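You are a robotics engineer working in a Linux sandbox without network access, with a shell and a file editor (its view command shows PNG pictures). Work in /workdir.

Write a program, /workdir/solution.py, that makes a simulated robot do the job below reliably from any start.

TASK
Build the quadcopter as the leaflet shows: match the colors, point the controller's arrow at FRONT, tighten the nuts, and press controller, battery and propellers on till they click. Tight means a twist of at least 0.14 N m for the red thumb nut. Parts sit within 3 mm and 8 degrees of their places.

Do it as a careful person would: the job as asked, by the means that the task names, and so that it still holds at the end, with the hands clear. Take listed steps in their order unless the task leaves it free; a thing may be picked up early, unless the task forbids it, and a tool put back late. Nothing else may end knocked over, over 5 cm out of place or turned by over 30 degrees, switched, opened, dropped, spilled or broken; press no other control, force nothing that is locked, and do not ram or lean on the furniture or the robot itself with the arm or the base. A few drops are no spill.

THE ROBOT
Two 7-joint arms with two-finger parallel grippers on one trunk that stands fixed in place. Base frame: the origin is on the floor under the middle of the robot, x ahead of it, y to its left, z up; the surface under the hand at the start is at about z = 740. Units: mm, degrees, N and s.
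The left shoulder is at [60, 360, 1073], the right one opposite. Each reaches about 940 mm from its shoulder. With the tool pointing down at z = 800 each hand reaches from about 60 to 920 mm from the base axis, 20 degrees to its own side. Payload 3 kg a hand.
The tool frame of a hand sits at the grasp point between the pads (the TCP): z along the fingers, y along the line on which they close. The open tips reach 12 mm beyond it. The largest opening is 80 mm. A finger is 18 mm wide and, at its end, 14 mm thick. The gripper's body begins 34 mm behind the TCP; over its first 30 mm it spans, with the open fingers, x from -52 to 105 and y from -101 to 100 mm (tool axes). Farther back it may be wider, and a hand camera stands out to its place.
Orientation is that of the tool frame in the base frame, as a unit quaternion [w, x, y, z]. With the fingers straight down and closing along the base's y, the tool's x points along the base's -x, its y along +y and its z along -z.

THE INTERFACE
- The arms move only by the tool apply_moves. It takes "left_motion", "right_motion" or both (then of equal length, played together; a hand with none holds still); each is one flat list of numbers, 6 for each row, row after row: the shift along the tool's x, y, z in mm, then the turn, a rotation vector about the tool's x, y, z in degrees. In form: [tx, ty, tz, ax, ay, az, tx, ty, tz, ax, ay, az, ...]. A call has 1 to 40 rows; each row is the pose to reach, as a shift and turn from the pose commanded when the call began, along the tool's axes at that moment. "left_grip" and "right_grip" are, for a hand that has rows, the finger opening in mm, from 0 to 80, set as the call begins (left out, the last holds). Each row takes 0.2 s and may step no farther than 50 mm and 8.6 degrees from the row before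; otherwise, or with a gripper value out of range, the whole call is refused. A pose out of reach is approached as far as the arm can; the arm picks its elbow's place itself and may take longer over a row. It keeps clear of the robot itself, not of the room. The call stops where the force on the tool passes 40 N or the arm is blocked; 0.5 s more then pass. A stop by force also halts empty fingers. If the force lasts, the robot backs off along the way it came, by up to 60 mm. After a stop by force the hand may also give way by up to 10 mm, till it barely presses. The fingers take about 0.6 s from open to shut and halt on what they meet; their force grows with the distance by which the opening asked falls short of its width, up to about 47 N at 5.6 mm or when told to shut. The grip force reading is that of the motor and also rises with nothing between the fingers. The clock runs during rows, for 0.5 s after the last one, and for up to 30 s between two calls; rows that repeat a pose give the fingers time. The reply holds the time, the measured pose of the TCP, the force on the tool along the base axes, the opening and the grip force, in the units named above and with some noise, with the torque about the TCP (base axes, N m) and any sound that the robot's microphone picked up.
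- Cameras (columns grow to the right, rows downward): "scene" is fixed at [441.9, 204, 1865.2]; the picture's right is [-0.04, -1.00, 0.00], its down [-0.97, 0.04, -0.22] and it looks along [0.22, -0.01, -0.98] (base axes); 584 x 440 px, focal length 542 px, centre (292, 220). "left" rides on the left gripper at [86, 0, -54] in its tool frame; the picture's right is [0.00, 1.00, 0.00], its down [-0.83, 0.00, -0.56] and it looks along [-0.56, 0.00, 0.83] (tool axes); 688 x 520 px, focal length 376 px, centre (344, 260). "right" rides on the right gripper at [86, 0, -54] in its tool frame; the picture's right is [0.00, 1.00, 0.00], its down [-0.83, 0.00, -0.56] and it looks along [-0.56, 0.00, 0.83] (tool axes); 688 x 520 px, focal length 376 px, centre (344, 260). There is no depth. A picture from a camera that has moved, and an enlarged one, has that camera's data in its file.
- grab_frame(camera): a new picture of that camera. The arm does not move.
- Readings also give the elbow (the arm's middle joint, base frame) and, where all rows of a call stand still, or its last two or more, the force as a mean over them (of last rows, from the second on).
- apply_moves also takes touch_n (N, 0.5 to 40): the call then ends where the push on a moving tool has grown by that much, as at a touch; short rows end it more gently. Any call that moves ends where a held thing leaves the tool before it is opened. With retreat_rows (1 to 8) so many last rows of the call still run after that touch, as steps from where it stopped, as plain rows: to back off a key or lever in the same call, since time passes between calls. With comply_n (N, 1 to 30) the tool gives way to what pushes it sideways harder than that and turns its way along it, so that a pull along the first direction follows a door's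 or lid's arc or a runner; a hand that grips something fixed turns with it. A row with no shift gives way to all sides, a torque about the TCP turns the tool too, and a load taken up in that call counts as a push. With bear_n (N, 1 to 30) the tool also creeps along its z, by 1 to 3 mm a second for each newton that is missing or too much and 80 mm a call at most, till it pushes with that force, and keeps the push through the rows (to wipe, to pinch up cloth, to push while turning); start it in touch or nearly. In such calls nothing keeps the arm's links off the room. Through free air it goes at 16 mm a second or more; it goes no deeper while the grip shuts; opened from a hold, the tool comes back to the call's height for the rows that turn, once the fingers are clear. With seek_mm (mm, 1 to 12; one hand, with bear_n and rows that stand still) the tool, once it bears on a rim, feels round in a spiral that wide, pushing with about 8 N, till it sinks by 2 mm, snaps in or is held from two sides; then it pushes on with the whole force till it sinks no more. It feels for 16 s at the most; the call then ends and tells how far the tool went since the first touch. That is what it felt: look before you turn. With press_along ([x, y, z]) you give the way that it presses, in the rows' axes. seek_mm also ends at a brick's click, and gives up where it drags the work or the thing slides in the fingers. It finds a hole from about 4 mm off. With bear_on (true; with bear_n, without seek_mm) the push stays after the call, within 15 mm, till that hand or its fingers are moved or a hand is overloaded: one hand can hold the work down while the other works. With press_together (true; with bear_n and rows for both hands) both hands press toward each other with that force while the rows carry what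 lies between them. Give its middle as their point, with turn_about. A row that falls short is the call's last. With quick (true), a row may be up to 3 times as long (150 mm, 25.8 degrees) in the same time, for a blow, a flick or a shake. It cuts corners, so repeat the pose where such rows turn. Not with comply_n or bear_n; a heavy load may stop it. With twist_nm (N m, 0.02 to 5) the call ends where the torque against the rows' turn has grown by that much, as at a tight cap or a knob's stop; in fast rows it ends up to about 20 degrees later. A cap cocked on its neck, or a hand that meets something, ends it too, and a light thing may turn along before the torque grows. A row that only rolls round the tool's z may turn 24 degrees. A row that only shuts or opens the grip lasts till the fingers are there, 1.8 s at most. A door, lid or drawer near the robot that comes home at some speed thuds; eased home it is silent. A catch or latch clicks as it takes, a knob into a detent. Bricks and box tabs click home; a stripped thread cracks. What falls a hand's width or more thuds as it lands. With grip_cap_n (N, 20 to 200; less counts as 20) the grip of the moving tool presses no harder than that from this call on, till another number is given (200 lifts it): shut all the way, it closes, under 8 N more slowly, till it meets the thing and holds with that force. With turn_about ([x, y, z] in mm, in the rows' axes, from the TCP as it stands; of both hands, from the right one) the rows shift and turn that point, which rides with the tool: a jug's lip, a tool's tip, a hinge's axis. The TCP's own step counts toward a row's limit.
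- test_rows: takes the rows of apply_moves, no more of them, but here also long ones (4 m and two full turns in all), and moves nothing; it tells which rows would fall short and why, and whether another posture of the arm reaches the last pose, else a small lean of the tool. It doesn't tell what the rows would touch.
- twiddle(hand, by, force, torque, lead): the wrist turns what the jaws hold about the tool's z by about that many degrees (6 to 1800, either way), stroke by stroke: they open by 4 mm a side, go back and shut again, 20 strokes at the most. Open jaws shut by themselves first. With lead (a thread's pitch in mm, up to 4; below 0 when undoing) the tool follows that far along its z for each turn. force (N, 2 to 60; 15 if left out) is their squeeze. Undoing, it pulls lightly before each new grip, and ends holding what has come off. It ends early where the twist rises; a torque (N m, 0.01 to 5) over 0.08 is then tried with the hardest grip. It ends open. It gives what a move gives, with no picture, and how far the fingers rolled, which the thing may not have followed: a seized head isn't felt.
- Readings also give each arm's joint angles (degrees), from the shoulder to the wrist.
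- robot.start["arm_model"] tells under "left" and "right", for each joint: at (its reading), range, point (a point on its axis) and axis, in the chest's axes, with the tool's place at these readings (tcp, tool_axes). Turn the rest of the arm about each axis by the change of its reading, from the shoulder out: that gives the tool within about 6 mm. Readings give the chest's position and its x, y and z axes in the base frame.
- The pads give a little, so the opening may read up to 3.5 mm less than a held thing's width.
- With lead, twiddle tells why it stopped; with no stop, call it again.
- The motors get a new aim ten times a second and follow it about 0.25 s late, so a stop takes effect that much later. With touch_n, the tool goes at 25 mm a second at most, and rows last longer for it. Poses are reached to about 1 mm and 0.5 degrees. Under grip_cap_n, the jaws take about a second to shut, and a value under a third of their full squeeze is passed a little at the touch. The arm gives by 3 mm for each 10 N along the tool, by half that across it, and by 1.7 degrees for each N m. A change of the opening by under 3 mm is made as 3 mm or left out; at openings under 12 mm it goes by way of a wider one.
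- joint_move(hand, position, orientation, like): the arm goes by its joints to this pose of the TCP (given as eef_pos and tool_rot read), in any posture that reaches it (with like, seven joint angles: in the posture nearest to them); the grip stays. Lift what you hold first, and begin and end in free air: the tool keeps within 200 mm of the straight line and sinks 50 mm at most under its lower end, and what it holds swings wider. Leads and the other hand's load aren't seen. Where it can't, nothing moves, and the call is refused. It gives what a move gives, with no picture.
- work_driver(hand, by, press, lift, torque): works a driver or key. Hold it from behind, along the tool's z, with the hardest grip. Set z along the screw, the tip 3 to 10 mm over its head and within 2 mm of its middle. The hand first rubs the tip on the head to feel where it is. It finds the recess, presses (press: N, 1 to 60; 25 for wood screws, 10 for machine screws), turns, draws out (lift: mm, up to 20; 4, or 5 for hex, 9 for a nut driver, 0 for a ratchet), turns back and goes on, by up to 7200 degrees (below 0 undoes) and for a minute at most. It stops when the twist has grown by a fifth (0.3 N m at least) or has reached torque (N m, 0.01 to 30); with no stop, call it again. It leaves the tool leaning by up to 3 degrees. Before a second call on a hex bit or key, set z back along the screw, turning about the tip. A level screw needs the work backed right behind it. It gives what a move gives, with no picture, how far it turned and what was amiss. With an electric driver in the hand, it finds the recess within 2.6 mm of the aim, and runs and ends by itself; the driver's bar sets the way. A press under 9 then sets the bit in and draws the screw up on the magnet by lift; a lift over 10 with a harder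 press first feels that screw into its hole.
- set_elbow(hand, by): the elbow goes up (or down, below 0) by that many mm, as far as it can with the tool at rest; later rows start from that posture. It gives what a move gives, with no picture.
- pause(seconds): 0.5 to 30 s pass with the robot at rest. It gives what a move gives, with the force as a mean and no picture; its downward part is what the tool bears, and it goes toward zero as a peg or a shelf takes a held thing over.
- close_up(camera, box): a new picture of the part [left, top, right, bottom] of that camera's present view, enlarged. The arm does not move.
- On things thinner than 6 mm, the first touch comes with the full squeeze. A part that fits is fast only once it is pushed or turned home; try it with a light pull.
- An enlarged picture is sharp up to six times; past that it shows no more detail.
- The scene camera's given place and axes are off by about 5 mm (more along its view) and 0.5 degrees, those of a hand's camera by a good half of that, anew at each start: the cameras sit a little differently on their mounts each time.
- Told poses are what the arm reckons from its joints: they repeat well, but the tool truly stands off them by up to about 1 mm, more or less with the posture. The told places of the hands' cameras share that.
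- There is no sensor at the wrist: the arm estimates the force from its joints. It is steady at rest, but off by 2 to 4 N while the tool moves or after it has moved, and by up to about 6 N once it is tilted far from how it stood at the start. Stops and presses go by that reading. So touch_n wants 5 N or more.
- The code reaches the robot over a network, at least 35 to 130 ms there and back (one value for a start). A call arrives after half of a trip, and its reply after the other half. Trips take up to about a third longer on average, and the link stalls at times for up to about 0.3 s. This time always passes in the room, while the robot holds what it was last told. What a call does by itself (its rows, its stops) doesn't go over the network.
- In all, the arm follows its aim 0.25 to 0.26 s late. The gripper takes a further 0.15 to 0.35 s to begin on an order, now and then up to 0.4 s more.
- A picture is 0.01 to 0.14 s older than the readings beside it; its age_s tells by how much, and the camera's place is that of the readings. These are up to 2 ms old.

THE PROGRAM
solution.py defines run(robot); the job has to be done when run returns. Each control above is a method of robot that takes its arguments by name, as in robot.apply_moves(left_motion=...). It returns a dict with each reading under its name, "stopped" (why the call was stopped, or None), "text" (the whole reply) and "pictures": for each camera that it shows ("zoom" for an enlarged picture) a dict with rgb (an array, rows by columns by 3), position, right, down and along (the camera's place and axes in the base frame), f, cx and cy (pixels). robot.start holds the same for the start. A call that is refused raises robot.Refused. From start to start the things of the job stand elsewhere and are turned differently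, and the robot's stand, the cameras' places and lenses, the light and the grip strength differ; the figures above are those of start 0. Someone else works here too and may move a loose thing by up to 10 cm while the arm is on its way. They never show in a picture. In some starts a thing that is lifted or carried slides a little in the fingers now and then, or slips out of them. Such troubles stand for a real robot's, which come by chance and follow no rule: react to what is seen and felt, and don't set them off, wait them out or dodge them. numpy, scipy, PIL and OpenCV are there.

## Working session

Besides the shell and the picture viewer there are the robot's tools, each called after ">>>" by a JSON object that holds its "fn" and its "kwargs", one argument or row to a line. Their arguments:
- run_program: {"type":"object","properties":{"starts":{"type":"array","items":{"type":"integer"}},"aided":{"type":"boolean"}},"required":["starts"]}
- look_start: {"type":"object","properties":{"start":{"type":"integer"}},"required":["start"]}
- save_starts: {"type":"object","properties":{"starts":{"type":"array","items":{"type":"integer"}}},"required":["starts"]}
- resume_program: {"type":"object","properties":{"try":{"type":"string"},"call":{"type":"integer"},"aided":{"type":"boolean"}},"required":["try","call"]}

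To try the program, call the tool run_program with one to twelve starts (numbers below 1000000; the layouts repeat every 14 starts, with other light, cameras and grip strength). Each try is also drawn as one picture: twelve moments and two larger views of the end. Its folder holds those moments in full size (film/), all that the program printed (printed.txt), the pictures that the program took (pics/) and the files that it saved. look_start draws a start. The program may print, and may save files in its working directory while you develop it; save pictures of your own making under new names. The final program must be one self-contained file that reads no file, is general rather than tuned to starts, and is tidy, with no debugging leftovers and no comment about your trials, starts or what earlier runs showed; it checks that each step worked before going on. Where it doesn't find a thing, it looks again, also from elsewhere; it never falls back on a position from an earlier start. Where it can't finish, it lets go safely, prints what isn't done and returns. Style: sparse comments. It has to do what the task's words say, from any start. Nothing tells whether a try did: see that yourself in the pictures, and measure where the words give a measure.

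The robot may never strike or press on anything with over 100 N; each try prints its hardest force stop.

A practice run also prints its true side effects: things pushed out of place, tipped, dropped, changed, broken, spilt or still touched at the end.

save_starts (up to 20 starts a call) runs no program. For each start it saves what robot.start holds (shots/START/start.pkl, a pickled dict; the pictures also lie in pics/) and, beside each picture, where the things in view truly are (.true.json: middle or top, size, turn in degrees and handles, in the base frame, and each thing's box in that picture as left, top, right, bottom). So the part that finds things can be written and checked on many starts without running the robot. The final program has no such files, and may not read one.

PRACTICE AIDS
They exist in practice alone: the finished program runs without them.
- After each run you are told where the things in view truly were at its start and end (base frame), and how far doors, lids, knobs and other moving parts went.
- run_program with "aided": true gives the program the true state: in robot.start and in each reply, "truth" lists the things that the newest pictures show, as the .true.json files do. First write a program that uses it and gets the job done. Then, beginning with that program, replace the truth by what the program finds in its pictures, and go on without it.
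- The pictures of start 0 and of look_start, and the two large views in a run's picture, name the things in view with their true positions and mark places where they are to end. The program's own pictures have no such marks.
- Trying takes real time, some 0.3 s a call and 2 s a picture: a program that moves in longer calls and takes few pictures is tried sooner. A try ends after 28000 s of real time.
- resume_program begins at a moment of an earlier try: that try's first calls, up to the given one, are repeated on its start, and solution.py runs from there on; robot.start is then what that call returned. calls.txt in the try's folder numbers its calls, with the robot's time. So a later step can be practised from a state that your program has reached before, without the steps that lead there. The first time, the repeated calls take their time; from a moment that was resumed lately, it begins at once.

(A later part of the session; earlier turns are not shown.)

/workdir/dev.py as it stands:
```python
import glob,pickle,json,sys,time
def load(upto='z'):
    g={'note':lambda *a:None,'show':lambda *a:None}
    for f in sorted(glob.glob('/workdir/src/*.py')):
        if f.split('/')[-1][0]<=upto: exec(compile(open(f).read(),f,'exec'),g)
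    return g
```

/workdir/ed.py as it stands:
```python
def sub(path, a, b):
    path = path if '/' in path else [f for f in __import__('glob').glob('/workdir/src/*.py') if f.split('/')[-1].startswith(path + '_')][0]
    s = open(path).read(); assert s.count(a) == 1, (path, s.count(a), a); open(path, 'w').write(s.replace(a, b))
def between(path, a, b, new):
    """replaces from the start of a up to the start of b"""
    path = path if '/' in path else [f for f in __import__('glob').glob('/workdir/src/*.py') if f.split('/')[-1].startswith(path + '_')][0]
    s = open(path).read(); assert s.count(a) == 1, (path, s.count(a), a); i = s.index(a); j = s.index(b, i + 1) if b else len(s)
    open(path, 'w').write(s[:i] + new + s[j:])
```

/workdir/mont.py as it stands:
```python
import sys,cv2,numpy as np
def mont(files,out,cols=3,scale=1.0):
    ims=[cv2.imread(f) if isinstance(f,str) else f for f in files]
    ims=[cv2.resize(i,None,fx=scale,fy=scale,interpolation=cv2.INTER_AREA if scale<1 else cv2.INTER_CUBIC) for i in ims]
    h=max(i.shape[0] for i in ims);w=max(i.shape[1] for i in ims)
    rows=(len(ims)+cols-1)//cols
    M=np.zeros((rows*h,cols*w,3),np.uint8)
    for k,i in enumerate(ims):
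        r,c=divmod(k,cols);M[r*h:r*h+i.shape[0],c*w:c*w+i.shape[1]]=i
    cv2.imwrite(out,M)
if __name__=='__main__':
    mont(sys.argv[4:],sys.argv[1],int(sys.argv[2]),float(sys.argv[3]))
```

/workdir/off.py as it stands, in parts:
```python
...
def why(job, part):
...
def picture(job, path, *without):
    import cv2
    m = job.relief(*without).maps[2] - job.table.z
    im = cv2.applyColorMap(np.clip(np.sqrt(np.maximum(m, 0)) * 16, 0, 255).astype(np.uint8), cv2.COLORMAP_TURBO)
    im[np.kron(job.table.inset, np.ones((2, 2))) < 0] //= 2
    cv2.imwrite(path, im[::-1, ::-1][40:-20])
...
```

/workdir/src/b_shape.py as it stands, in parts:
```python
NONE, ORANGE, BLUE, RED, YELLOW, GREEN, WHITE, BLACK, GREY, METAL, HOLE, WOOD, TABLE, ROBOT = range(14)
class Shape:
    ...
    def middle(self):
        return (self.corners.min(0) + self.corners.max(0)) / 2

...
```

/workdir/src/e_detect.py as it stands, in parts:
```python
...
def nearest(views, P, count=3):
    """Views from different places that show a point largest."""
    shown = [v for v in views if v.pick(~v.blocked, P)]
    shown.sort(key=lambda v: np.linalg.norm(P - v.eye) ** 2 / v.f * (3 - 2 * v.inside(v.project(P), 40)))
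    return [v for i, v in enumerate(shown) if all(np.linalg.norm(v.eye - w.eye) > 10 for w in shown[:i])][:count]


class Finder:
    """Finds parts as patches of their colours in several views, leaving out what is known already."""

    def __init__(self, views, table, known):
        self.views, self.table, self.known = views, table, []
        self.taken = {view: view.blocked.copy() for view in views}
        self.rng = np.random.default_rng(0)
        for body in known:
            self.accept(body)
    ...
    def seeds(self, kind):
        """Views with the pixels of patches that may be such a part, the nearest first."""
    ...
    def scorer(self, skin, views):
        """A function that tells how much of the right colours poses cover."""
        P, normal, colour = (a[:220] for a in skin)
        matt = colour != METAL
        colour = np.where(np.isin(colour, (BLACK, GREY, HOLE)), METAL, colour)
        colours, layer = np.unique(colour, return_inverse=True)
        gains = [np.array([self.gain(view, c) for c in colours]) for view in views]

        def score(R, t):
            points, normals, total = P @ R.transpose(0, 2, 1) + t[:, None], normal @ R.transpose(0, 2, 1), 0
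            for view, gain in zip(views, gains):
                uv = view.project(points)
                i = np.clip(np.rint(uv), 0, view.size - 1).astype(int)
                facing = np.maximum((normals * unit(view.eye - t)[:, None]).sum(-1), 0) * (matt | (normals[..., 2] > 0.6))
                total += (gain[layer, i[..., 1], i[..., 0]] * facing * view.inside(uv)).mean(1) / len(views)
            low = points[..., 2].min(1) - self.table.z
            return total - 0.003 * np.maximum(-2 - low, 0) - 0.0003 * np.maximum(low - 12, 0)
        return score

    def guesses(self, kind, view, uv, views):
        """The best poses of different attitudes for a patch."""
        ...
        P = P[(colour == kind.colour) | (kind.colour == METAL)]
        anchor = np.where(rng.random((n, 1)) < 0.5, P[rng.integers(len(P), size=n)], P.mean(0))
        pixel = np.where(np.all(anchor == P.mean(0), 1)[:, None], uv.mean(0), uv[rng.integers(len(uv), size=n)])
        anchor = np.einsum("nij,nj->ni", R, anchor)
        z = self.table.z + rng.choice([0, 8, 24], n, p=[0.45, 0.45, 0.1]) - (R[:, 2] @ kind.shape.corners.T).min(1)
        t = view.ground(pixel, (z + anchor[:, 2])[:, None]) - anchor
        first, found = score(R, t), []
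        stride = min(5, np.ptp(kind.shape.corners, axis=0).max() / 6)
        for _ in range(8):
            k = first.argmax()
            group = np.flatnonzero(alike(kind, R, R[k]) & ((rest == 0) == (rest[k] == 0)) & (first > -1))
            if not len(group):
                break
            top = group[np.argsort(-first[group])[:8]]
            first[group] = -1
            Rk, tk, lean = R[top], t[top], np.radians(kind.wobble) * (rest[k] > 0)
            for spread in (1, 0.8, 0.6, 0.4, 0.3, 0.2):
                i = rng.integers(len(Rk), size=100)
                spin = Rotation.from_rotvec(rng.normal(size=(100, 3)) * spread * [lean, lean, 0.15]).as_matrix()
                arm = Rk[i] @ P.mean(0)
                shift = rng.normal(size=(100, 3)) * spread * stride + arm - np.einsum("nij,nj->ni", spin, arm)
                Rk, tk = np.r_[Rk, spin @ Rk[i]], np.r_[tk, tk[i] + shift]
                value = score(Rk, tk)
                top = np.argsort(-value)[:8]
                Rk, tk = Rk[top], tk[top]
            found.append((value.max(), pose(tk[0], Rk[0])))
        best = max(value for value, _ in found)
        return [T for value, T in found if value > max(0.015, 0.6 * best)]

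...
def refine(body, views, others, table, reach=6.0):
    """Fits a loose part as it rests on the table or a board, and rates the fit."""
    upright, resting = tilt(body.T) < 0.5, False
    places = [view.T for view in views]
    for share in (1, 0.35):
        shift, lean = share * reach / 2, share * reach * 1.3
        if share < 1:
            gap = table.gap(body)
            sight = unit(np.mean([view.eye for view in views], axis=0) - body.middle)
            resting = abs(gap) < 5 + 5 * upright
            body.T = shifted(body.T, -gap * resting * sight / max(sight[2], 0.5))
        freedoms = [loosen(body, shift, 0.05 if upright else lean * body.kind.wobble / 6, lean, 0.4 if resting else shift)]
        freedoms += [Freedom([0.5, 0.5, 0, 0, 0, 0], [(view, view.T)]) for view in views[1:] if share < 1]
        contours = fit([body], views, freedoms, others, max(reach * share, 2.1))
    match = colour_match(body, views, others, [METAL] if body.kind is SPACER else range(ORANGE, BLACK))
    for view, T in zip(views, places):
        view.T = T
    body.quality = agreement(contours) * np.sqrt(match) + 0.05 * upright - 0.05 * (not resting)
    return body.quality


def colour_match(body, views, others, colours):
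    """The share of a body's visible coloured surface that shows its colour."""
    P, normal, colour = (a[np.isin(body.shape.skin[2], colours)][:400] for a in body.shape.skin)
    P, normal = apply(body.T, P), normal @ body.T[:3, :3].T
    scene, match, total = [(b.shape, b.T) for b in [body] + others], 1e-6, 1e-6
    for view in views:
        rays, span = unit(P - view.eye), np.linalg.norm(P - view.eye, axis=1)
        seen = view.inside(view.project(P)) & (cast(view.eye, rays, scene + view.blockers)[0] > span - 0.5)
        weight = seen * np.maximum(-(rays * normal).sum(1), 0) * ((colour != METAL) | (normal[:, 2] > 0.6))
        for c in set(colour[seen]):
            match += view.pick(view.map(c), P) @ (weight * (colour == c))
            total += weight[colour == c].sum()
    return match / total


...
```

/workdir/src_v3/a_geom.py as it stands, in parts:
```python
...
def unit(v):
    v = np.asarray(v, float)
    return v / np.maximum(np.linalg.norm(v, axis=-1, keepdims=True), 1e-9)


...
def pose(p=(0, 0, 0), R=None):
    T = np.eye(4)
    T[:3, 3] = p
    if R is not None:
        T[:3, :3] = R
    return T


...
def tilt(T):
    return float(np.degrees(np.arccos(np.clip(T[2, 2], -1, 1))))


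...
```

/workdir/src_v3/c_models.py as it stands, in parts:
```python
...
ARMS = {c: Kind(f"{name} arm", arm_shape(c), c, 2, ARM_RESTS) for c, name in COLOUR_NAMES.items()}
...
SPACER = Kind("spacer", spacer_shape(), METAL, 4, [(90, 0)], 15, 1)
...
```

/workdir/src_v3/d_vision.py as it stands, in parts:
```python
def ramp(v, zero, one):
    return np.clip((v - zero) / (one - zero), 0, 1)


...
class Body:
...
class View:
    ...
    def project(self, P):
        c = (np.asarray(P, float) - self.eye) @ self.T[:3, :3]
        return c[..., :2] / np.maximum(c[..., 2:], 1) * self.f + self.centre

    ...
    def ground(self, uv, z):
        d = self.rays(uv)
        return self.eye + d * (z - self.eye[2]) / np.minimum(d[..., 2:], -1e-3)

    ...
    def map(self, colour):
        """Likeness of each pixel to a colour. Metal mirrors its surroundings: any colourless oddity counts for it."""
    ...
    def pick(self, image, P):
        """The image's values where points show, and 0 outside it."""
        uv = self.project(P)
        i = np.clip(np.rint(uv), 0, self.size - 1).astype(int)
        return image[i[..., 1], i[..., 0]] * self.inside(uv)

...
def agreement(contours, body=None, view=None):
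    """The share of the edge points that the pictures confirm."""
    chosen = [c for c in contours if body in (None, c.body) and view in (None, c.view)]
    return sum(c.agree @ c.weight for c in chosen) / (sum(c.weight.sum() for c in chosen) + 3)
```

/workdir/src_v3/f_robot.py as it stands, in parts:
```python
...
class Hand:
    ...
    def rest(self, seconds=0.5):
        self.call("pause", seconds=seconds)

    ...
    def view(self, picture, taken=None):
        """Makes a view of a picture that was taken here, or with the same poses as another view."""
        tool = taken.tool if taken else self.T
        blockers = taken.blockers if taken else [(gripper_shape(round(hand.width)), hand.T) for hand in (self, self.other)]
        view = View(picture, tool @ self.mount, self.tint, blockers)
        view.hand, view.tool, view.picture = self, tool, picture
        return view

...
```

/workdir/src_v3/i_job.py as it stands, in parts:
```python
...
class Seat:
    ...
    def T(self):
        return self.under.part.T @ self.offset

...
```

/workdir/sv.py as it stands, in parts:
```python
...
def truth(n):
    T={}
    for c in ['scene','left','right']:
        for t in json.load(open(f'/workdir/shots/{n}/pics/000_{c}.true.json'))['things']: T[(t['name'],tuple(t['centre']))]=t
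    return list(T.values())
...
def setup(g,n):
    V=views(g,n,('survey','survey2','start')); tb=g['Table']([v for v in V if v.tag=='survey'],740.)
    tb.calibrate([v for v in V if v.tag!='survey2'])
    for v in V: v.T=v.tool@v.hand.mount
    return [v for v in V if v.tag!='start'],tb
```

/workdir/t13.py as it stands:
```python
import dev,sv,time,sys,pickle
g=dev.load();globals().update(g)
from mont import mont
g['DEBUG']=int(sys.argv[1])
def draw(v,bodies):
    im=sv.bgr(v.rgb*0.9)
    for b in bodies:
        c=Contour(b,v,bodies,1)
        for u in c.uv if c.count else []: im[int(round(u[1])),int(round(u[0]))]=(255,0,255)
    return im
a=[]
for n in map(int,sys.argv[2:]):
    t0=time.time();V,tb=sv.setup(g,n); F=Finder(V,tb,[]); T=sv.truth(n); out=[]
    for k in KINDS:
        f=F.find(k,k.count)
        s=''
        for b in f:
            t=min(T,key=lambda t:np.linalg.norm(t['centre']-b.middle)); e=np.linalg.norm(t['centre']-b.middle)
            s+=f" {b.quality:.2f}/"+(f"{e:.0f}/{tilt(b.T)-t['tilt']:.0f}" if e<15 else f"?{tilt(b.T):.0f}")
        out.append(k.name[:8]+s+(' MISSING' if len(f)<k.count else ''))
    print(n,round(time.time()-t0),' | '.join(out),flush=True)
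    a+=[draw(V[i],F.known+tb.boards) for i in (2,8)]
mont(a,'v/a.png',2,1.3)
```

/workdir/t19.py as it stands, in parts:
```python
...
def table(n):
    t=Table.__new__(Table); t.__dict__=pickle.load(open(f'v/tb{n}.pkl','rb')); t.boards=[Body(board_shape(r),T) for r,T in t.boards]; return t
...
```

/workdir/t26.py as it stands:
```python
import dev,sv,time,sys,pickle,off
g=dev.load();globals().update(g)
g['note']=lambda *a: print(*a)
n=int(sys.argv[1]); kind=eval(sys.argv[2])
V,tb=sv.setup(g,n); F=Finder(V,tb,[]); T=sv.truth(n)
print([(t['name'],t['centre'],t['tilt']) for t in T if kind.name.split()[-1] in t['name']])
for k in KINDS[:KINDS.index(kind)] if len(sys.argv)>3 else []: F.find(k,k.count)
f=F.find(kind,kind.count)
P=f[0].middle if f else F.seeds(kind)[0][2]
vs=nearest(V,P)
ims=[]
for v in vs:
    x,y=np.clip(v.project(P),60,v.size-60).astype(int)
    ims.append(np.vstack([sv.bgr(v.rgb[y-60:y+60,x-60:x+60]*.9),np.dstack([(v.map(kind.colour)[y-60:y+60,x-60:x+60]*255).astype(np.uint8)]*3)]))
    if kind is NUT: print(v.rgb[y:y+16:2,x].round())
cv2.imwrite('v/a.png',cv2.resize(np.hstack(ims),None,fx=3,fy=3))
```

View /workdir/v/a.png

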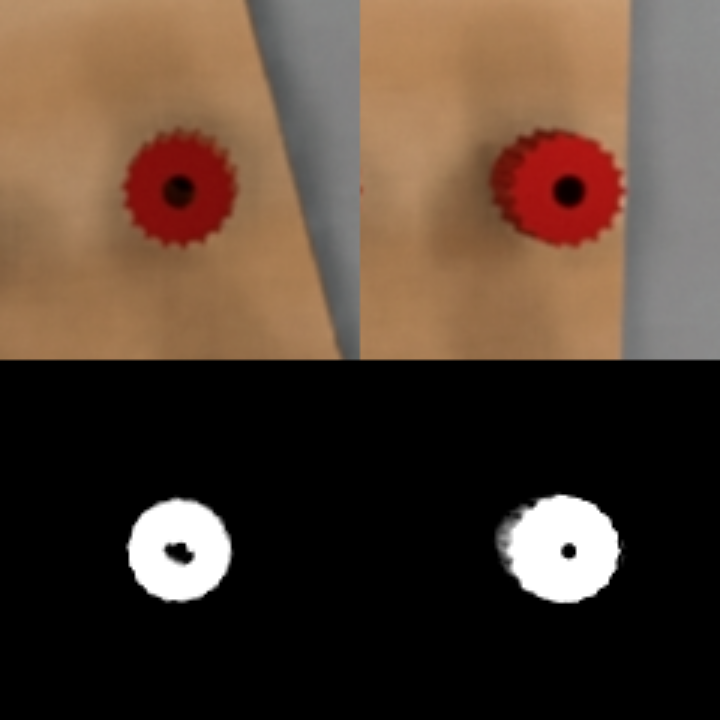

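```bash
cd /workdir && python3 - <<'E'
from ed import *
sub('e', '''        matt = colour != METAL
        colour = np.where(np.isin(colour, (BLACK, GREY, HOLE)), METAL, colour)
        colours, layer = np.unique(colour, return_inverse=True)
''', '''        colours, layer = np.unique(np.where(np.isin(colour, (BLACK, GREY, HOLE)), METAL, colour), return_inverse=True)
''')
sub('e', '''                facing = np.maximum((normals * unit(view.eye - t)[:, None]).sum(-1), 0) * (matt | (normals[..., 2] > 0.6))
''', '''                facing = showing(normals, colour, unit(view.eye - t)[:, None])
''')
sub('e', '''        weight = seen * np.maximum(-(rays * normal).sum(1), 0) * ((colour != METAL) | (normal[:, 2] > 0.6))
''', '''        weight = seen * showing(normal, colour, -rays)
''')
sub('e', '''class Finder:''', '''def showing(normal, colour, sight):
    """How well surfaces show their colours: steep sides lie in shade or, if of metal, mirror the ground."""
    return np.maximum((normal * sight).sum(-1), 0) * ramp(normal[..., 2], np.where(colour == METAL, 0.5, -0.5), 0.7)


class Finder:''')
sub('e', '''        for _ in range(8):
            k = first.argmax()
''', '''        for due in range(max(8, len(kind.rests) + 3)):
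            k = (first + 0.5 * (rest == due)).argmax()
''')
sub('e', '''        return [T for value, T in found if value > max(0.015, 0.6 * best)]''',
 '''        return [T for i, (value, T) in enumerate(found) if value > max(0.015, (0.65 if i > 1 else 0.4) * best)]''')
E
python3 t25.py 632 635 2>&1 | head -4 | tail -2;  (python3 t13.py 0 0 1 2 3 4 5 6 > o1.txt 2>&1 & python3 t13.py 0 7 8 9 10 11 12 13 > o2.txt 2>&1; wait); cat o1.txt o2.txt | cut -c1-420 | sed 's/\/[0-3]\/-\?[0-2] / /g; s/ | /|/g; s/0\././g; s/\/?0//g'
```

```text
    spacer [661. 251. 755.] [(0, 0.23), (89, 0.59), (88, 0.58), (88, 0.62), (90, 0.27), (91, 0.27), (88, 0.62)]
    spacer [661. 251. 754.] [(0, 0.29), (90, 0.6), (90, 0.61), (93, 0.46), (88, 0.36), (92, 0.34), (90, 0.61)]
0 70 plate .90|blue arm .77 .79|orange a .80 .74|controll .95|battery .93|nut .71 .79 .74 .67|blue pro .91 .94|orange p .96 .92|deck .92|spacer 1.00 .89 .84 .98/1/0
1 64 plate .91|blue arm .83 .78|orange a .66 .71|controll .90|battery .95|nut .70 .73 .67 .69|blue pro .88 .92|orange p .84 .84|deck .88|spacer .95 .98 .93/11/0 .99/1/0
2 75 plate .86|blue arm .77 .77|orange a .77 .72|controll .89|battery .99|nut .72 .73 .75 .71|blue pro .92 .93|orange p .93 .90|deck .91|spacer 1.00 .95 .97 .96/1/0
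3 64 plate .87|blue arm .80 .75|orange a .70 .56|controll .89|battery .97|nut .78 .80 .80 .86|blue pro .89 .89|orange p .74 .76|deck .92|spacer .94 .97 .93 .92/1/0
4 57 plate .87|blue arm .80 .80|orange a .67 .67|controll .90|battery .99|nut .82 .86 .81 .84|blue pro .86 .85|orange p .78 .80|deck .93|spacer .99 .94 .93 .91/2/0
5 85 plate .86|blue arm .79 .73|orange a .66 .52|controll .83|battery .94|nut .70 .66 .71 .71|blue pro .88 .89|orange p .71 .75|deck .90|spacer .96 .96 .89 .91/1/0
6 62 plate .81|blue arm .78 .67|orange a .72 .55|controll .79|battery .97|nut .73 .77 .76 .73|blue pro .90 .87|orange p .76 .77|deck .86|spacer .86 .84 .84/11/0 .96/1/0
7 112 plate .87|blue arm .76 MISSING|orange a .70 .73|controll .84|battery .93|nut .72 .81 .78 .80|blue pro .77 .77|orange p .63 .76|deck .91|spacer .89 .91 .90 .70/1/0
8 81 plate .81|blue arm .77 .69|orange a .67 .60|controll .84|battery 1.02|nut .68 .72 .76 .77|blue pro .92 .87|orange p .85 .86|deck .84|spacer .95 .98 1.00 .96/1/0
9 89 plate .86|blue arm .80 .74|orange a .70 .73|controll .80|battery .98|nut .84 .68 .83 .84|blue pro .92 .64/?88|orange p .79 .84|deck .97|spacer 1.01 .97 .89 .71/5/0
10 88 plate .88|blue arm .77 .74|orange a .73 .48/7/-9|controll .92|battery .87|nut .76 .74 .77 .77|blue pro .91 .90|orange p .72 .72|deck .90|spacer .99 .94 .93 1.01/1/0
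11 89 plate .85|blue arm .76 .70|orange a .73/3/6 .61|controll .89|battery .95|nut .84 .82 .81 .81|blue pro .88 .64/?89|orange p .78 .85|deck .91|spacer .94 .94 .91 .83/1/0
12 43 plate .91|blue arm .81 .77|orange a .85 .79|controll .83|battery .89|nut .84 .81 .80 .81|blue pro .93 .92|orange p .81 .83|deck .90|spacer .85 .92 .88 .88/0/0
13 41 plate .83|blue arm .76 .45/1/127|orange a .80 .62|controll .86|battery .96|nut .87 .81 .86 .90|blue pro .94 .94|orange p .89 .88|deck .94|spacer .95 .98 .96 .97/1/0
```

```bash
cd /workdir && cat > t27.py <<'E'
import dev,sv,time,sys,pickle,off
g=dev.load();globals().update(g)
def test(n, kind, seeds=4):
    V,tb=sv.setup(g,n); T=[t for t in sv.truth(n) if kind.name.split()[0]+' motor' in t['name']]
    for t in T:
        if t['tilt'] < 3: continue
        out=[]
        for s in range(seeds):
            F=Finder(V,tb,[]); F.rng=np.random.default_rng(s); t0=time.time()
            view,uv,P=min(F.seeds(kind),key=lambda e:np.linalg.norm(e[2]-t['centre'])//25)
            views=nearest(V,P)
            B=[Body(kind.shape,G,kind) for G in F.guesses(kind,view,uv,views)]
            for b in B: refine(b,views,[],tb)
            b=max(B,key=lambda b:b.quality)
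            out.append(f"{tilt(b.T):.0f}:{b.quality:.2f}#{B.index(b)}/{len(B)}")
        print(n,kind.name,t['centre'],t['tilt'],*out,f'{time.time()-t0:.1f}s',flush=True)
for n in map(int,sys.argv[1:]):
    for k in ARMS.values(): test(n,k)
E
(python3 t27.py 0 1 2 3 4 5 6 > o1.txt 2>&1 & python3 t27.py 7 8 9 10 11 12 13 > o2.txt 2>&1; wait); cat o1.txt o2.txt
```

```text
0 orange arm [667.0, 586.0, 763.0] 9 9:0.74#1/10 145:0.54#4/10 10:0.74#1/10 9:0.74#1/9 2.9s
0 orange arm [825.0, 306.0, 758.0] 97 97:0.80#1/8 97:0.80#1/8 97:0.80#6/7 97:0.80#3/8 4.6s
1 orange arm [750.0, 407.0, 775.0] 8 7:0.71#1/10 173:0.37#8/11 7:0.71#1/9 7:0.71#1/10 4.7s
1 orange arm [731.0, 153.0, 764.0] 19 19:0.66#1/9 19:0.66#1/11 19:0.66#1/11 19:0.66#1/10 5.9s
2 orange arm [805.0, 635.0, 760.0] 14 165:0.30#6/8 0:0.40#0/8 14:0.72#1/9 0:0.41#0/10 3.3s
2 orange arm [857.0, 333.0, 763.0] 9 10:0.77#1/10 10:0.77#1/10 10:0.77#1/9 10:0.77#1/10 5.2s
3 orange arm [827.0, 509.0, 763.0] 9 9:0.56#1/8 9:0.56#1/7 9:0.56#1/7 9:0.56#1/7 2.5s
3 orange arm [854.0, 268.0, 760.0] 14 14:0.66#0/8 14:0.66#0/9 140:0.37#4/10 14:0.66#1/12 5.9s
4 blue arm [638.0, 357.0, 768.0] 14 15:0.80#1/10 15:0.80#1/12 15:0.80#1/12 15:0.80#1/10 4.1s
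4 blue arm [579.0, 518.0, 758.0] 98 98:0.80#2/10 98:0.79#4/9 98:0.79#4/8 98:0.80#2/12 2.1s
4 orange arm [867.0, 343.0, 760.0] 14 14:0.62#1/6 14:0.62#1/6 14:0.62#1/8 14:0.62#1/7 4.4s
5 orange arm [739.0, 155.0, 768.0] 14 14:0.66#1/11 14:0.66#1/11 14:0.66#1/11 14:0.66#1/11 5.7s
6 blue arm [774.0, 600.0, 758.0] 97 95:0.78#1/3 95:0.78#1/2 95:0.78#2/3 95:0.77#2/3 1.8s
6 orange arm [716.0, 574.0, 775.0] 7 7:0.56#1/10 7:0.56#1/9 7:0.56#1/10 7:0.55#1/9 2.8s
6 orange arm [750.0, 224.0, 753.0] 97 96:0.71#3/6 96:0.72#5/6 96:0.72#4/5 96:0.72#2/5 2.8s
7 blue arm [806.0, 185.0, 766.0] 16 16:0.72#1/7 142:0.33#1/10 16:0.72#1/9 16:0.72#1/9 4.8s
7 orange arm [806.0, 30.0, 753.0] 97 98:0.73#0/1 98:0.73#0/3 98:0.73#0/3 98:0.73#1/3 2.5s
8 blue arm [877.0, 563.0, 763.0] 9 10:0.69#1/10 10:0.69#1/10 10:0.69#1/11 10:0.69#1/11 3.6s
8 orange arm [723.0, 588.0, 760.0] 14 15:0.60#1/9 15:0.60#1/10 15:0.60#1/10 15:0.60#1/10 3.6s
8 orange arm [847.0, 259.0, 760.0] 14 14:0.67#1/7 14:0.67#0/5 165:0.49#7/10 145:0.38#1/8 4.5s
9 blue arm [690.0, 400.0, 768.0] 14 15:0.74#1/9 15:0.74#1/10 15:0.74#1/11 15:0.74#1/11 6.5s
9 orange arm [867.0, 373.0, 764.0] 19 19:0.75#0/6 19:0.75#1/5 19:0.75#0/6 19:0.75#7/9 4.6s
9 orange arm [921.0, 180.0, 753.0] 90 89:0.73#6/9 89:0.73#6/10 90:0.76#3/10 92:0.66#3/10 5.0s
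10 blue arm [630.0, 223.0, 759.0] 71 72:0.74#1/6 72:0.73#1/5 72:0.74#3/4 72:0.73#1/6 3.7s
10 orange arm [741.0, 419.0, 763.0] 9 10:0.67#1/9 10:0.67#1/11 10:0.67#8/9 10:0.67#1/10 4.8s
10 orange arm [800.0, 99.0, 753.0] 97 97:0.73#0/4 97:0.73#2/5 97:0.73#0/5 97:0.73#2/5 2.7s
11 blue arm [856.0, 373.0, 766.0] 17 17:0.70#0/6 17:0.70#1/6 17:0.70#1/6 142:0.31#3/10 4.8s
11 orange arm [828.0, 499.0, 758.0] 97 98:0.71#1/3 103:0.76#1/3 103:0.76#3/4 103:0.76#1/4 2.4s
11 orange arm [815.0, 147.0, 760.0] 14 14:0.57#7/8 14:0.57#1/7 14:0.57#1/8 14:0.57#7/8 3.9s
12 orange arm [767.0, 483.0, 758.0] 97 96:0.85#2/3 96:0.85#1/3 96:0.84#0/2 96:0.84#1/4 1.7s
12 orange arm [692.0, 214.0, 758.0] 96 96:0.79#0/3 96:0.79#1/5 96:0.79#3/5 96:0.79#3/4 2.9s
13 blue arm [738.0, 560.0, 760.0] 14 14:0.83#1/9 14:0.83#1/8 14:0.83#1/11 14:0.83#1/10 1.4s
13 orange arm [815.0, 457.0, 768.0] 14 14:0.62#1/10 14:0.62#0/9 33:0.24#4/7 14:0.62#1/9 1.3s
13 orange arm [840.0, 233.0, 756.0] 125 124:0.79#2/9 124:0.80#2/10 124:0.79#4/10 124:0.80#4/11 2.3s
```

```bash
cd /workdir && python3 - <<'E'
from ed import *
sub('e', '''        for due in range(max(8, len(kind.rests) + 3)):
''', '''        for due in [*range(len(kind.rests)), 0, 1, 1, -1]:
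''')
sub('e', '''            found.append((value.max(), pose(tk[0], Rk[0])))
        best = max(value for value, _ in found)
        return [T for i, (value, T) in enumerate(found) if value > max(0.015, (0.65 if i > 1 else 0.4) * best)]''',
'''            found.append((value.max(), 0.65 if rest[k] > 1 else 0.5, pose(tk[0], Rk[0])))
        best = max(value for value, *_ in found)
        return [T for value, share, T in found if value > max(0.015, share * best)]''')
E
(python3 t27.py 0 1 2 3 4 5 6 > o1.txt 2>&1 & python3 t27.py 7 8 9 10 11 12 13 > o2.txt 2>&1; wait); cat o1.txt o2.txt | python3 -c "
import sys,re
n=0
for l in sys.stdin:
    t=float(l.split(']')[1].split()[0]); r=[float(x) for x in re.findall(r' (\d+):',l)]; n+=len(r)
    if any(abs(x-t)>10 for x in r): print(l,end='')
print(n)"
```

```text
136
```

```bash
cd /workdir && cat > t28.py <<'E'
import dev,sv,time,sys,pickle,off
g=dev.load();globals().update(g)
rows=[]
for n in (9,7,0,5):
    V,tb=sv.setup(g,n); F=Finder(V,tb,[]); T=[t for t in sv.truth(n) if 'spacer' in t['name']]
    for t in T[:1] if n!=9 else [t for t in T if t['tilt']>30]:
        P=np.array(t['centre']); ims=[]
        for v in nearest(V,P,3):
            x,y=np.clip(v.project(P),30,v.size-30).astype(int)
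            ims.append(sv.bgr(v.rgb[y-30:y+30,x-30:x+30]*.9)); print(n,t['tilt'],np.percentile(v.rgb[y-10:y+10,x-10:x+10].min(2),[2,50,90,98]).round())
        while len(ims)<3: ims.append(ims[0]*0)
        rows.append(np.vstack(ims))
cv2.imwrite('v/a.png',cv2.resize(np.hstack(rows),None,fx=3.5,fy=3.5,interpolation=cv2.INTER_CUBIC))
E
python3 t28.py
```

```text
9 90 [101. 173. 226. 234.]
9 90 [ 46. 129. 251. 266.]
7 0 [ 12. 100. 140. 155.]
7 0 [ 90. 116. 122. 123.]
0 0 [  0.  74. 254. 272.]
0 0 [  2.  65. 171. 187.]
0 0 [  8.  78. 174. 194.]
5 0 [ 22. 120. 228. 231.]
5 0 [ 27. 100. 235. 236.]
5 0 [ 83. 124. 129. 130.]
```

View /workdir/v/a.png

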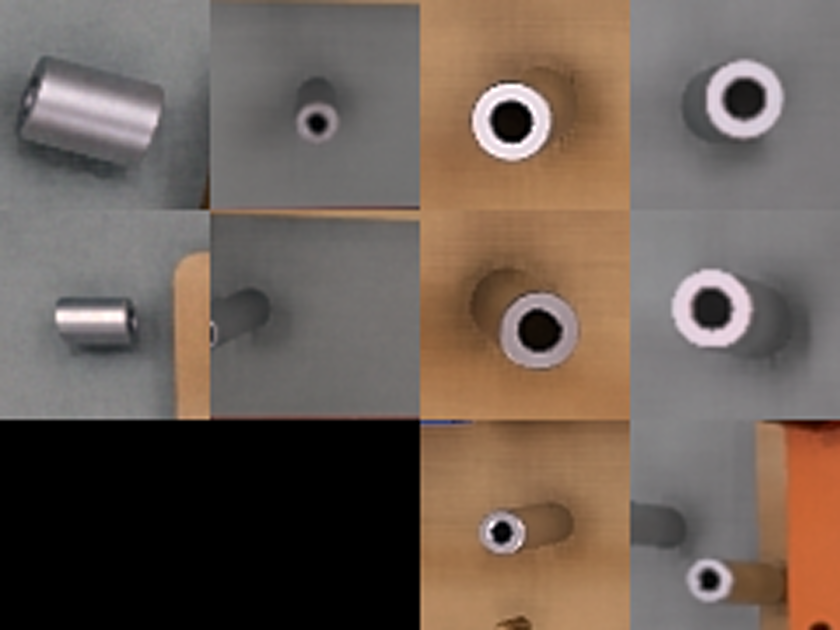

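```bash
cd /workdir && python3 - <<'E'
from ed import *
sub('e', '''    for view, T in zip(views, places):
        view.T = T
    body.quality = agreement(contours) * np.sqrt(match) + 0.05 * upright - 0.05 * (not resting)
''', '''    body.quality = agreement(contours) * np.sqrt(match) + 0.05 * upright - 0.05 * (not resting)
    if body.kind is SPACER and not upright:
        gleam = [np.percentile(view.pick(view.rgb[..., 2], body.cloud), 95) for view in views]
        body.quality += 0.3 * ramp(np.mean(gleam), 160, 200) - 0.15
    for view, T in zip(views, places):
        view.T = T
''')
E
python3 t25.py 632 635 2>&1 | head -4 | tail -2; python3 t26.py 9 SPACER 1 | grep -v "^    [a-r]" | cut -c1-200 | tail -5; grep -n -B7 -A3 "TROUBLE the nut does not" runs/025_start42/dev.txt | cut -c1-150 | head -40; grep -B4 -A1 "TROUBLE the spacer is not" runs/025_start53/dev.txt | cut -c1-170;  grep -B2 "TROUBLE the blue" runs/025_start{45,51}/dev.txt | cut -c1-170
```

```text
    spacer [661. 251. 755.] [(0, 0.23), (89, 0.74), (88, 0.73), (88, 0.77), (90, 0.42), (91, 0.42), (88, 0.77)]
[(array([660.63, 251.15, 754.66]), np.float64(0.7692911401894301))]
    spacer [685. 288. 758.] [(0, 1.0), (90, 0.63), (93, 0.58), (90, 0.52), (93, 0.52), (90, 0.5), (0, 1.0)]
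    spacer [660. 356. 758.] [(0, 0.93), (88, 0.52), (88, 0.54), (89, 0.58), (92, 0.53), (88, 0.4), (0, 0.93)]
    spacer [786. 431. 750.] [(0, 0.89), (89, 0.65), (90, 0.54), (90, 0.64), (90, 0.5), (89, 0.58), (0, 0.89)]
    spacer [872. 436. 747.] [(0, 0.36), (89, 0.63), (91, 0.17), (89, 0.63)]
    spacer [872. 441. 747.] [(0, 0.54), (90, 0.85), (90, 0.81), (88, 0.71), (90, 0.83), (90, 0.85)]
175-[487 691s 786 c92]   in [ 0.3   0.58  8.69 -0.23  0.06  0.  ] [-0.5 -1.7  2.7]
176-[492 693s 791 c93]   reg [0.78, 0.72] [0.76, 0.42] [ 0.1 -0.1 -0.2  0.1 -0.  -0.1]
177-[492 693s 791 c93]   hold [ 0.  -0.   0.  -0.1 -0.3 -0. ]
178-[496 699s 797 c93]   in [ 0.3   0.05  8.97 -0.17 -0.3  -0.  ] [-0.2 -1.5  0.5]
179-[501 702s 802 c94]   reg [0.79, 0.72] [0.73, 0.46] [-0.1  0.  -0.1 -0.  -0.   0.1]
180-[501 702s 802 c94]   hold [ 0.2 -0.  -0.1 -0.1 -0.3 -0. ]
181-[505 707s 809 c94]   in [ 0.29  0.18  8.69 -0.5   0.18  0.  ] [ 1.6 -1.4  0.5]
182:[506 708s 810 c94] TROUBLE the nut does not go in
183-[509 710s 812 c94]    test right(row 16: joint 7 at its end ; short by 6.0 mm and 116.0 degrees; another posture of the arm reaches the last pose)
184-[510 710s 813 c94]    test right(row 16: joint 7 at its end ; short by 5.0 mm and 116.0 degrees; another posture of the arm reaches the last pose)
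185-[511 710s 813 c94]    test right(row 16: joint 7 at its end ; short by 5.0 mm and 116.0 degrees; another posture of the arm reaches the last pose)
--
231-[629 846s 972 c104]   in [-0.33  0.16  9.5  -0.13 -0.24 -0.  ] [-0.7 -1.9  7.1]
232-[634 849s 979 c105]   reg [0.77, 0.72] [0.82, 0.41] [-0.1 -0.1 -0.1 -0.  -0.  -0. ]
233-[634 849s 979 c105]   hold [-0.1 -0.   0.  -0.   0.1 -0. ]
234-[639 855s 992 c105]   in [ 0.34  0.39  8.49 -0.24 -0.01 -0.  ] [-2.  -3.1  4.8]
235-[644 858s 999 c106]   reg [0.77, 0.72] [0.84, 0.36] [ 0.3  0.2 -0.   0.  -0.1  0.1]
236-[644 858s 999 c106]   hold [ 0.1  0.  -0.1  0.  -0.2 -0. ]
237-[648 864s 1009 c106]   in [-0.43 -0.08  9.4  -0.37  0.21  0.  ] [0.9 0.  4.4]
238:[649 864s 1011 c106] TROUBLE the nut does not go in
239-[655 874s 1023 c106]   holds 0.73 [ 0.2  0.  -0.2  0.   0.1  0. ]
240-[657 877s 1027 c106]   put 0.4 [ 1.5 -2.   0.8] 0
241-[666 889s 1034 c106]    said ['left hand out of reach, approached as far as the arm can: row 1']
[324 468s 577 c83]   check 0.84 [ 0.5 -0.2 -0.2] 0.4
[325 470s 580 c84] plan spacer left 0.8 True [740. 498. 750.] 0 12.9 tilts 0 0
[330 479s 585 c84]   pick spacer 0.92 [0.3 0.5 0.1 0.  0.  0. ]
[333 485s 588 c84]   grip 0.0 12.9 [-0.7  0.6 -0.2  0.   0.1 -0.2]
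[333 485s 588 c84] TROUBLE the spacer is not in the fingers as it should be
[341 497s 595 c85]    said ['left hand out of reach, approached as far as the arm can: row 1']
runs/025_start45/dev.txt-[102 178s 279 c56]   check 0.81 [ 0.1 -0.2 -0.5] 0.4
runs/025_start45/dev.txt-[103 179s 280 c56] plan blue arm left 0.3 True [767. 356. 777.] 0 17.8 tilts 8 7
runs/025_start45/dev.txt:[107 184s 284 c57] TROUBLE the blue arm is not where it was
--
runs/025_start51/dev.txt-[117 188s 289 c57]   check 0.81 [ 0.3 -0.1 -0.4] 0.2
runs/025_start51/dev.txt-[118 189s 290 c57] plan blue arm left 2.5 True [818. 314. 776.] 0 17.8 tilts 0 0
runs/025_start51/dev.txt:[123 194s 295 c58] TROUBLE the blue arm is not where it was
```

```bash
cd /workdir && ls runs/025_start42/s0[45]*reg.jpg | tail -3;  python3 mont.py v/a.png 2 0.8 runs/025_start45/s0107_pick.jpg runs/025_start51/s0123_pick.jpg; python3 mont.py v/b.png 1 0.8 runs/025_start42/s0501_reg.jpg v/a.png; sed -n 496,506p runs/025_start42/trace.txt | cut -c1-230; grep "  in \|] plan nut" runs/025_start42/dev.txt | tail -28 | cut -c1-100
```

```text
runs/025_start42/s0565_reg.jpg
runs/025_start42/s0587_reg.jpg
runs/025_start42/s0591_reg.jpg
496 699.1 apply_moves {'right_motion': '2rows', 'touch_n': 6} -> [609.9, 31.9, 827.2] yaw -150.0 lean [ 1.2 -1.3] w 20.8 F [-0.2, -1.5, 0.5] q [23, 40, 14, 99, -14, 40, -166] stopped in row 2 (right hand): the force on the tool ch
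497 699.9 apply_moves {'right_motion': '1rows'} -> [609.6, 31.9, 837.4] yaw -149.9 lean [ 1.1 -1.4] w 20.8 F [2.2, -2.0, 1.5] q [23, 39, 14, 99, -13, 41, -167] 
498 699.9 test_rows {'right_motion': '4rows'}
499 701.6 apply_moves {'right_motion': '5rows'} -> [610.4, 31.9, 836.9] yaw -149.9 lean [ 1.2 -1.9] w 20.8 F [0.6, -1.7, 0.8] q [23, 39, 14, 99, -14, 41, -166] 
500 701.6 grab_frame {'camera': 'right'}
501 701.6 close_up {'camera': 'left', 'box': [232, 203, 413, 340]}
502 703.5 apply_moves {'right_motion': '2rows'} -> [610.4, 32.0, 833.7] yaw -149.9 lean [ 1.2 -1.9] w 20.8 F [1.3, -2.5, 0.2] q [23, 40, 14, 99, -14, 41, -166] 
503 704.5 apply_moves {'right_motion': '2rows'} -> [609.5, 32.8, 830.9] yaw -149.9 lean [ 1.2 -1.9] w 20.8 F [0.1, -2.8, -0.7] q [23, 40, 14, 99, -14, 40, -166] 
504 706.1 apply_moves {'right_motion': '4rows', 'touch_n': 6} -> [609.8, 31.4, 827.0] yaw -149.9 lean [ 1.2 -1.9] w 20.8 F [1.4, -2.5, 0.0] q [23, 40, 14, 99, -14, 40, -166] stopped in row 4 (right hand): the force on the tool cha
505 707.3 apply_moves {'right_motion': '2rows', 'touch_n': 6} -> [609.9, 31.6, 826.9] yaw -149.8 lean [ 1.8 -1.9] w 20.8 F [1.6, -1.4, 0.5] q [22, 40, 14, 99, -14, 39, -166] stopped in row 2 (right hand): the force on the tool cha
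506 708.1 apply_moves {'right_motion': '1rows'} -> [609.6, 32.6, 836.3] yaw -149.8 lean [ 1.8 -1.8] w 20.8 F [1.2, -2.0, 1.2] q [22, 39, 15, 100, -14, 40, -166] 
[329 507s 588 c74]   in [-0.22  0.39 -0.27 -0.18  0.23  0.  ] [-0.4  0.5  2.1]
[356 540s 621 c78]   in [-0.18  0.54 -0.01 -0.34  0.    0.  ] [-0.8  0.8  4.8]
[384 574s 653 c81]   in [ 0.48  0.17 -0.35  0.21 -0.    0.  ] [-0.1  1.   5.4]
[416 621s 694 c84]   in [-0.05  0.6  -0.46 -0.02 -0.08  0.07] [ 0.  -3.4  5.4]
[421 626s 704 c86] plan nut right 0.0 True [ 655. -240.  758.] 0 21.5 tilts 0 0
[451 658s 738 c88]   in [ 0.39  0.29  8.86  0.45  0.01 -0.  ] [ 1.  -0.7  0.6]
[459 665s 747 c89]   in [ 0.43  0.35  8.64  0.4   0.21 -0.  ] [ 0.4 -2.9  5.5]
[468 673s 759 c90]   in [ 0.34  0.09  9.06 -0.08 -0.07 -0.  ] [ 1.5 -0.2  1.3]
[478 682s 774 c91]   in [ 0.2   0.44  8.67 -0.11 -0.21 -0.  ] [ 0.8 -1.7  0.7]
[487 691s 786 c92]   in [ 0.3   0.58  8.69 -0.23  0.06  0.  ] [-0.5 -1.7  2.7]
[496 699s 797 c93]   in [ 0.3   0.05  8.97 -0.17 -0.3  -0.  ] [-0.2 -1.5  0.5]
[505 707s 809 c94]   in [ 0.29  0.18  8.69 -0.5   0.18  0.  ] [ 1.6 -1.4  0.5]
[566 776s 868 c99] plan nut right 0.0 True [ 653. -290.  758.] 0 21.5 tilts 0 0
[595 817s 917 c100]   in [ 0.2   0.29  8.75 -0.21  0.12  0.  ] [ 0.6 -1.8  0.8]
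[603 824s 928 c101]   in [ 0.28  0.49  8.81 -0.24  0.09  0.  ] [ 0.  -4.   6.1]
[612 832s 942 c102]   in [-0.62 -0.26  9.3   0.12 -0.38  0.  ] [ 0.8 -1.2  7.4]
[621 840s 959 c103]   in [ 0.13 -0.21  9.13 -0.08  0.3   0.  ] [ 0.7 -2.6  2.4]
[629 846s 972 c104]   in [-0.33  0.16  9.5  -0.13 -0.24 -0.  ] [-0.7 -1.9  7.1]
[639 855s 992 c105]   in [ 0.34  0.39  8.49 -0.24 -0.01 -0.  ] [-2.  -3.1  4.8]
[648 864s 1009 c106]   in [-0.43 -0.08  9.4  -0.37  0.21  0.  ] [0.9 0.  4.4]
[696 926s 1068 c111] plan nut right 0.0 True [ 652. -291.  758.] 0 21.5 tilts 0 0
[720 958s 1111 c113]   in [ 0.6   0.74  5.69  0.16 -0.52  0.  ] [ 1.2 -1.1  1.4]
[725 963s 1120 c115] plan nut right 0.0 True [ 654. -239.  758.] 0 21.5 tilts 0 0
[745 985s 1149 c117]   in [ 0.1   0.01  6.11  0.13 -0.12  0.  ] [-0.1 -2.4  1.1]
[750 990s 1159 c119] plan nut right 0.6 True [ 601. -238.  758.] 0 21.5 tilts 0 0
[772 1016s 1200 c120]   in [ 0.47  0.14  6.34  0.03  0.15 -0.  ] [ 2.7  0.9 -0.2]
[777 1021s 1209 c122] plan nut right 0.7 True [ 599. -305.  758.] 0 21.5 tilts 0 0
[797 1047s 1251 c124]   in [ 0.26 -0.4   5.96  0.01  0.04 -0.  ] [ 0.2 -1.3  1. ]
```

View /workdir/v/b.png

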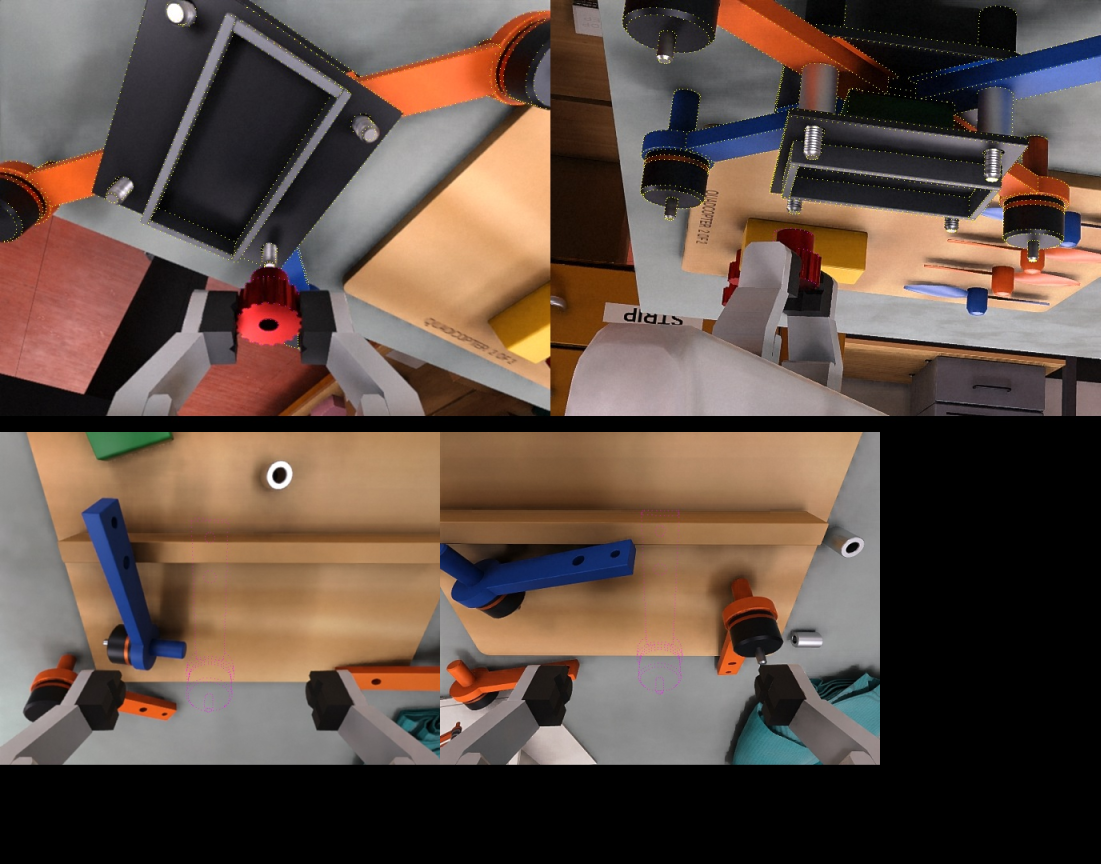

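```bash
cd /workdir && cat t23.py; ls -d runs/02[015]_start* | sed 's/.*start//' | awk '{printf "%s(%d) ", $1, $1%14}'; echo; python3 - <<'E'
import off, numpy as np
g=off.g
job = off.load('runs/025_start51', None)
for b in job.loose:
    if g['tilt'](b.T) > 30:
        print(b.kind.name, b.middle.round(), b.T[:3,3].round(), b.T[:3,0].round(2), b.T[:3,2].round(2), round(b.quality,2)); off.why(job,b)
print([h.shoulder for h in job.hands], job.table.z)
off.picture(job,'v/a.png')
E
```

```text
import sys, time
import off, numpy as np
g=off.g
for r in sys.argv[1:]:
    job=off.load('/workdir/runs/020_start'+r)
    seats=[s for s in job.steps[0] if s.part is None]
    for p in job.loose:
        if 'arm' in p.kind.name:
            print(r,p.kind.name,p.middle); off.why(job,p)
            t=time.time()
            plan=g['plan_carry'](p,[s.T for s in seats if s.kind is p.kind],job.hands,job.relief(p))
            print(plan.cost,plan.final,plan.width,plan.hand.name,plan.goal[:3,3],g['tilt'](plan.goal),180-g['tilt'](plan.start@plan.grip),180-g['tilt'](plan.goal@plan.grip),time.time()-t)
            T=plan.start@plan.grip; print(g['way_out'](T,plan.width,p,job.relief(p)),T[:3,2])
14(0) 15(1) 16(2) 17(3) 18(4) 20(6) 21(7) 22(8) 24(10) 25(11) 26(12) 27(13) 28(0) 29(1) 32(4) 33(5) 34(6) 38(10) 29(1) 33(5) 42(0) 45(3) 49(7) 50(8) 51(9) 53(11) 
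orange arm [920. 180. 753.] [896. 135. 756.] [ 0.13 -0.99  0.08] [0.99 0.13 0.01] 0.76
   w7.8 n295 reach 0 (best -63) jaw 36 palm 97 r&j 0 r&p 0 all 0; best jaw in reach -99.0
   w11.7 n112 reach 0 (best -1) jaw 52 palm 47 r&j 0 r&p 0 all 0; best jaw in reach -99.0
   w27.6 n160 reach 0 (best -71) jaw 56 palm 2 r&j 0 r&p 0 all 0; best jaw in reach -99.0
blue propeller [ 787. -446.  754.] [ 778. -444.  754.] [0.23 0.97 0.08] [ 0.97 -0.23 -0.01] 0.61
   w13.7 n124 reach 26 (best 36) jaw 0 palm 72 r&j 0 r&p 26 all 0; best jaw in reach -1.7
   w16.8 n244 reach 190 (best 43) jaw 60 palm 156 r&j 50 r&p 132 all 50; best jaw in reach 5.0
spacer [938. 557. 746.] [928. 558. 747.] [ 0.15  0.99 -0.01] [ 0.99 -0.15 -0.06] 0.66
   w12.9 n3904 reach 0 (best -15) jaw 0 palm 324 r&j 0 r&p 0 all 0; best jaw in reach -99.0
[array([  60.1,  360. , 1073. ]), array([  60.1, -360. , 1073. ])] 739.2515553715123
```

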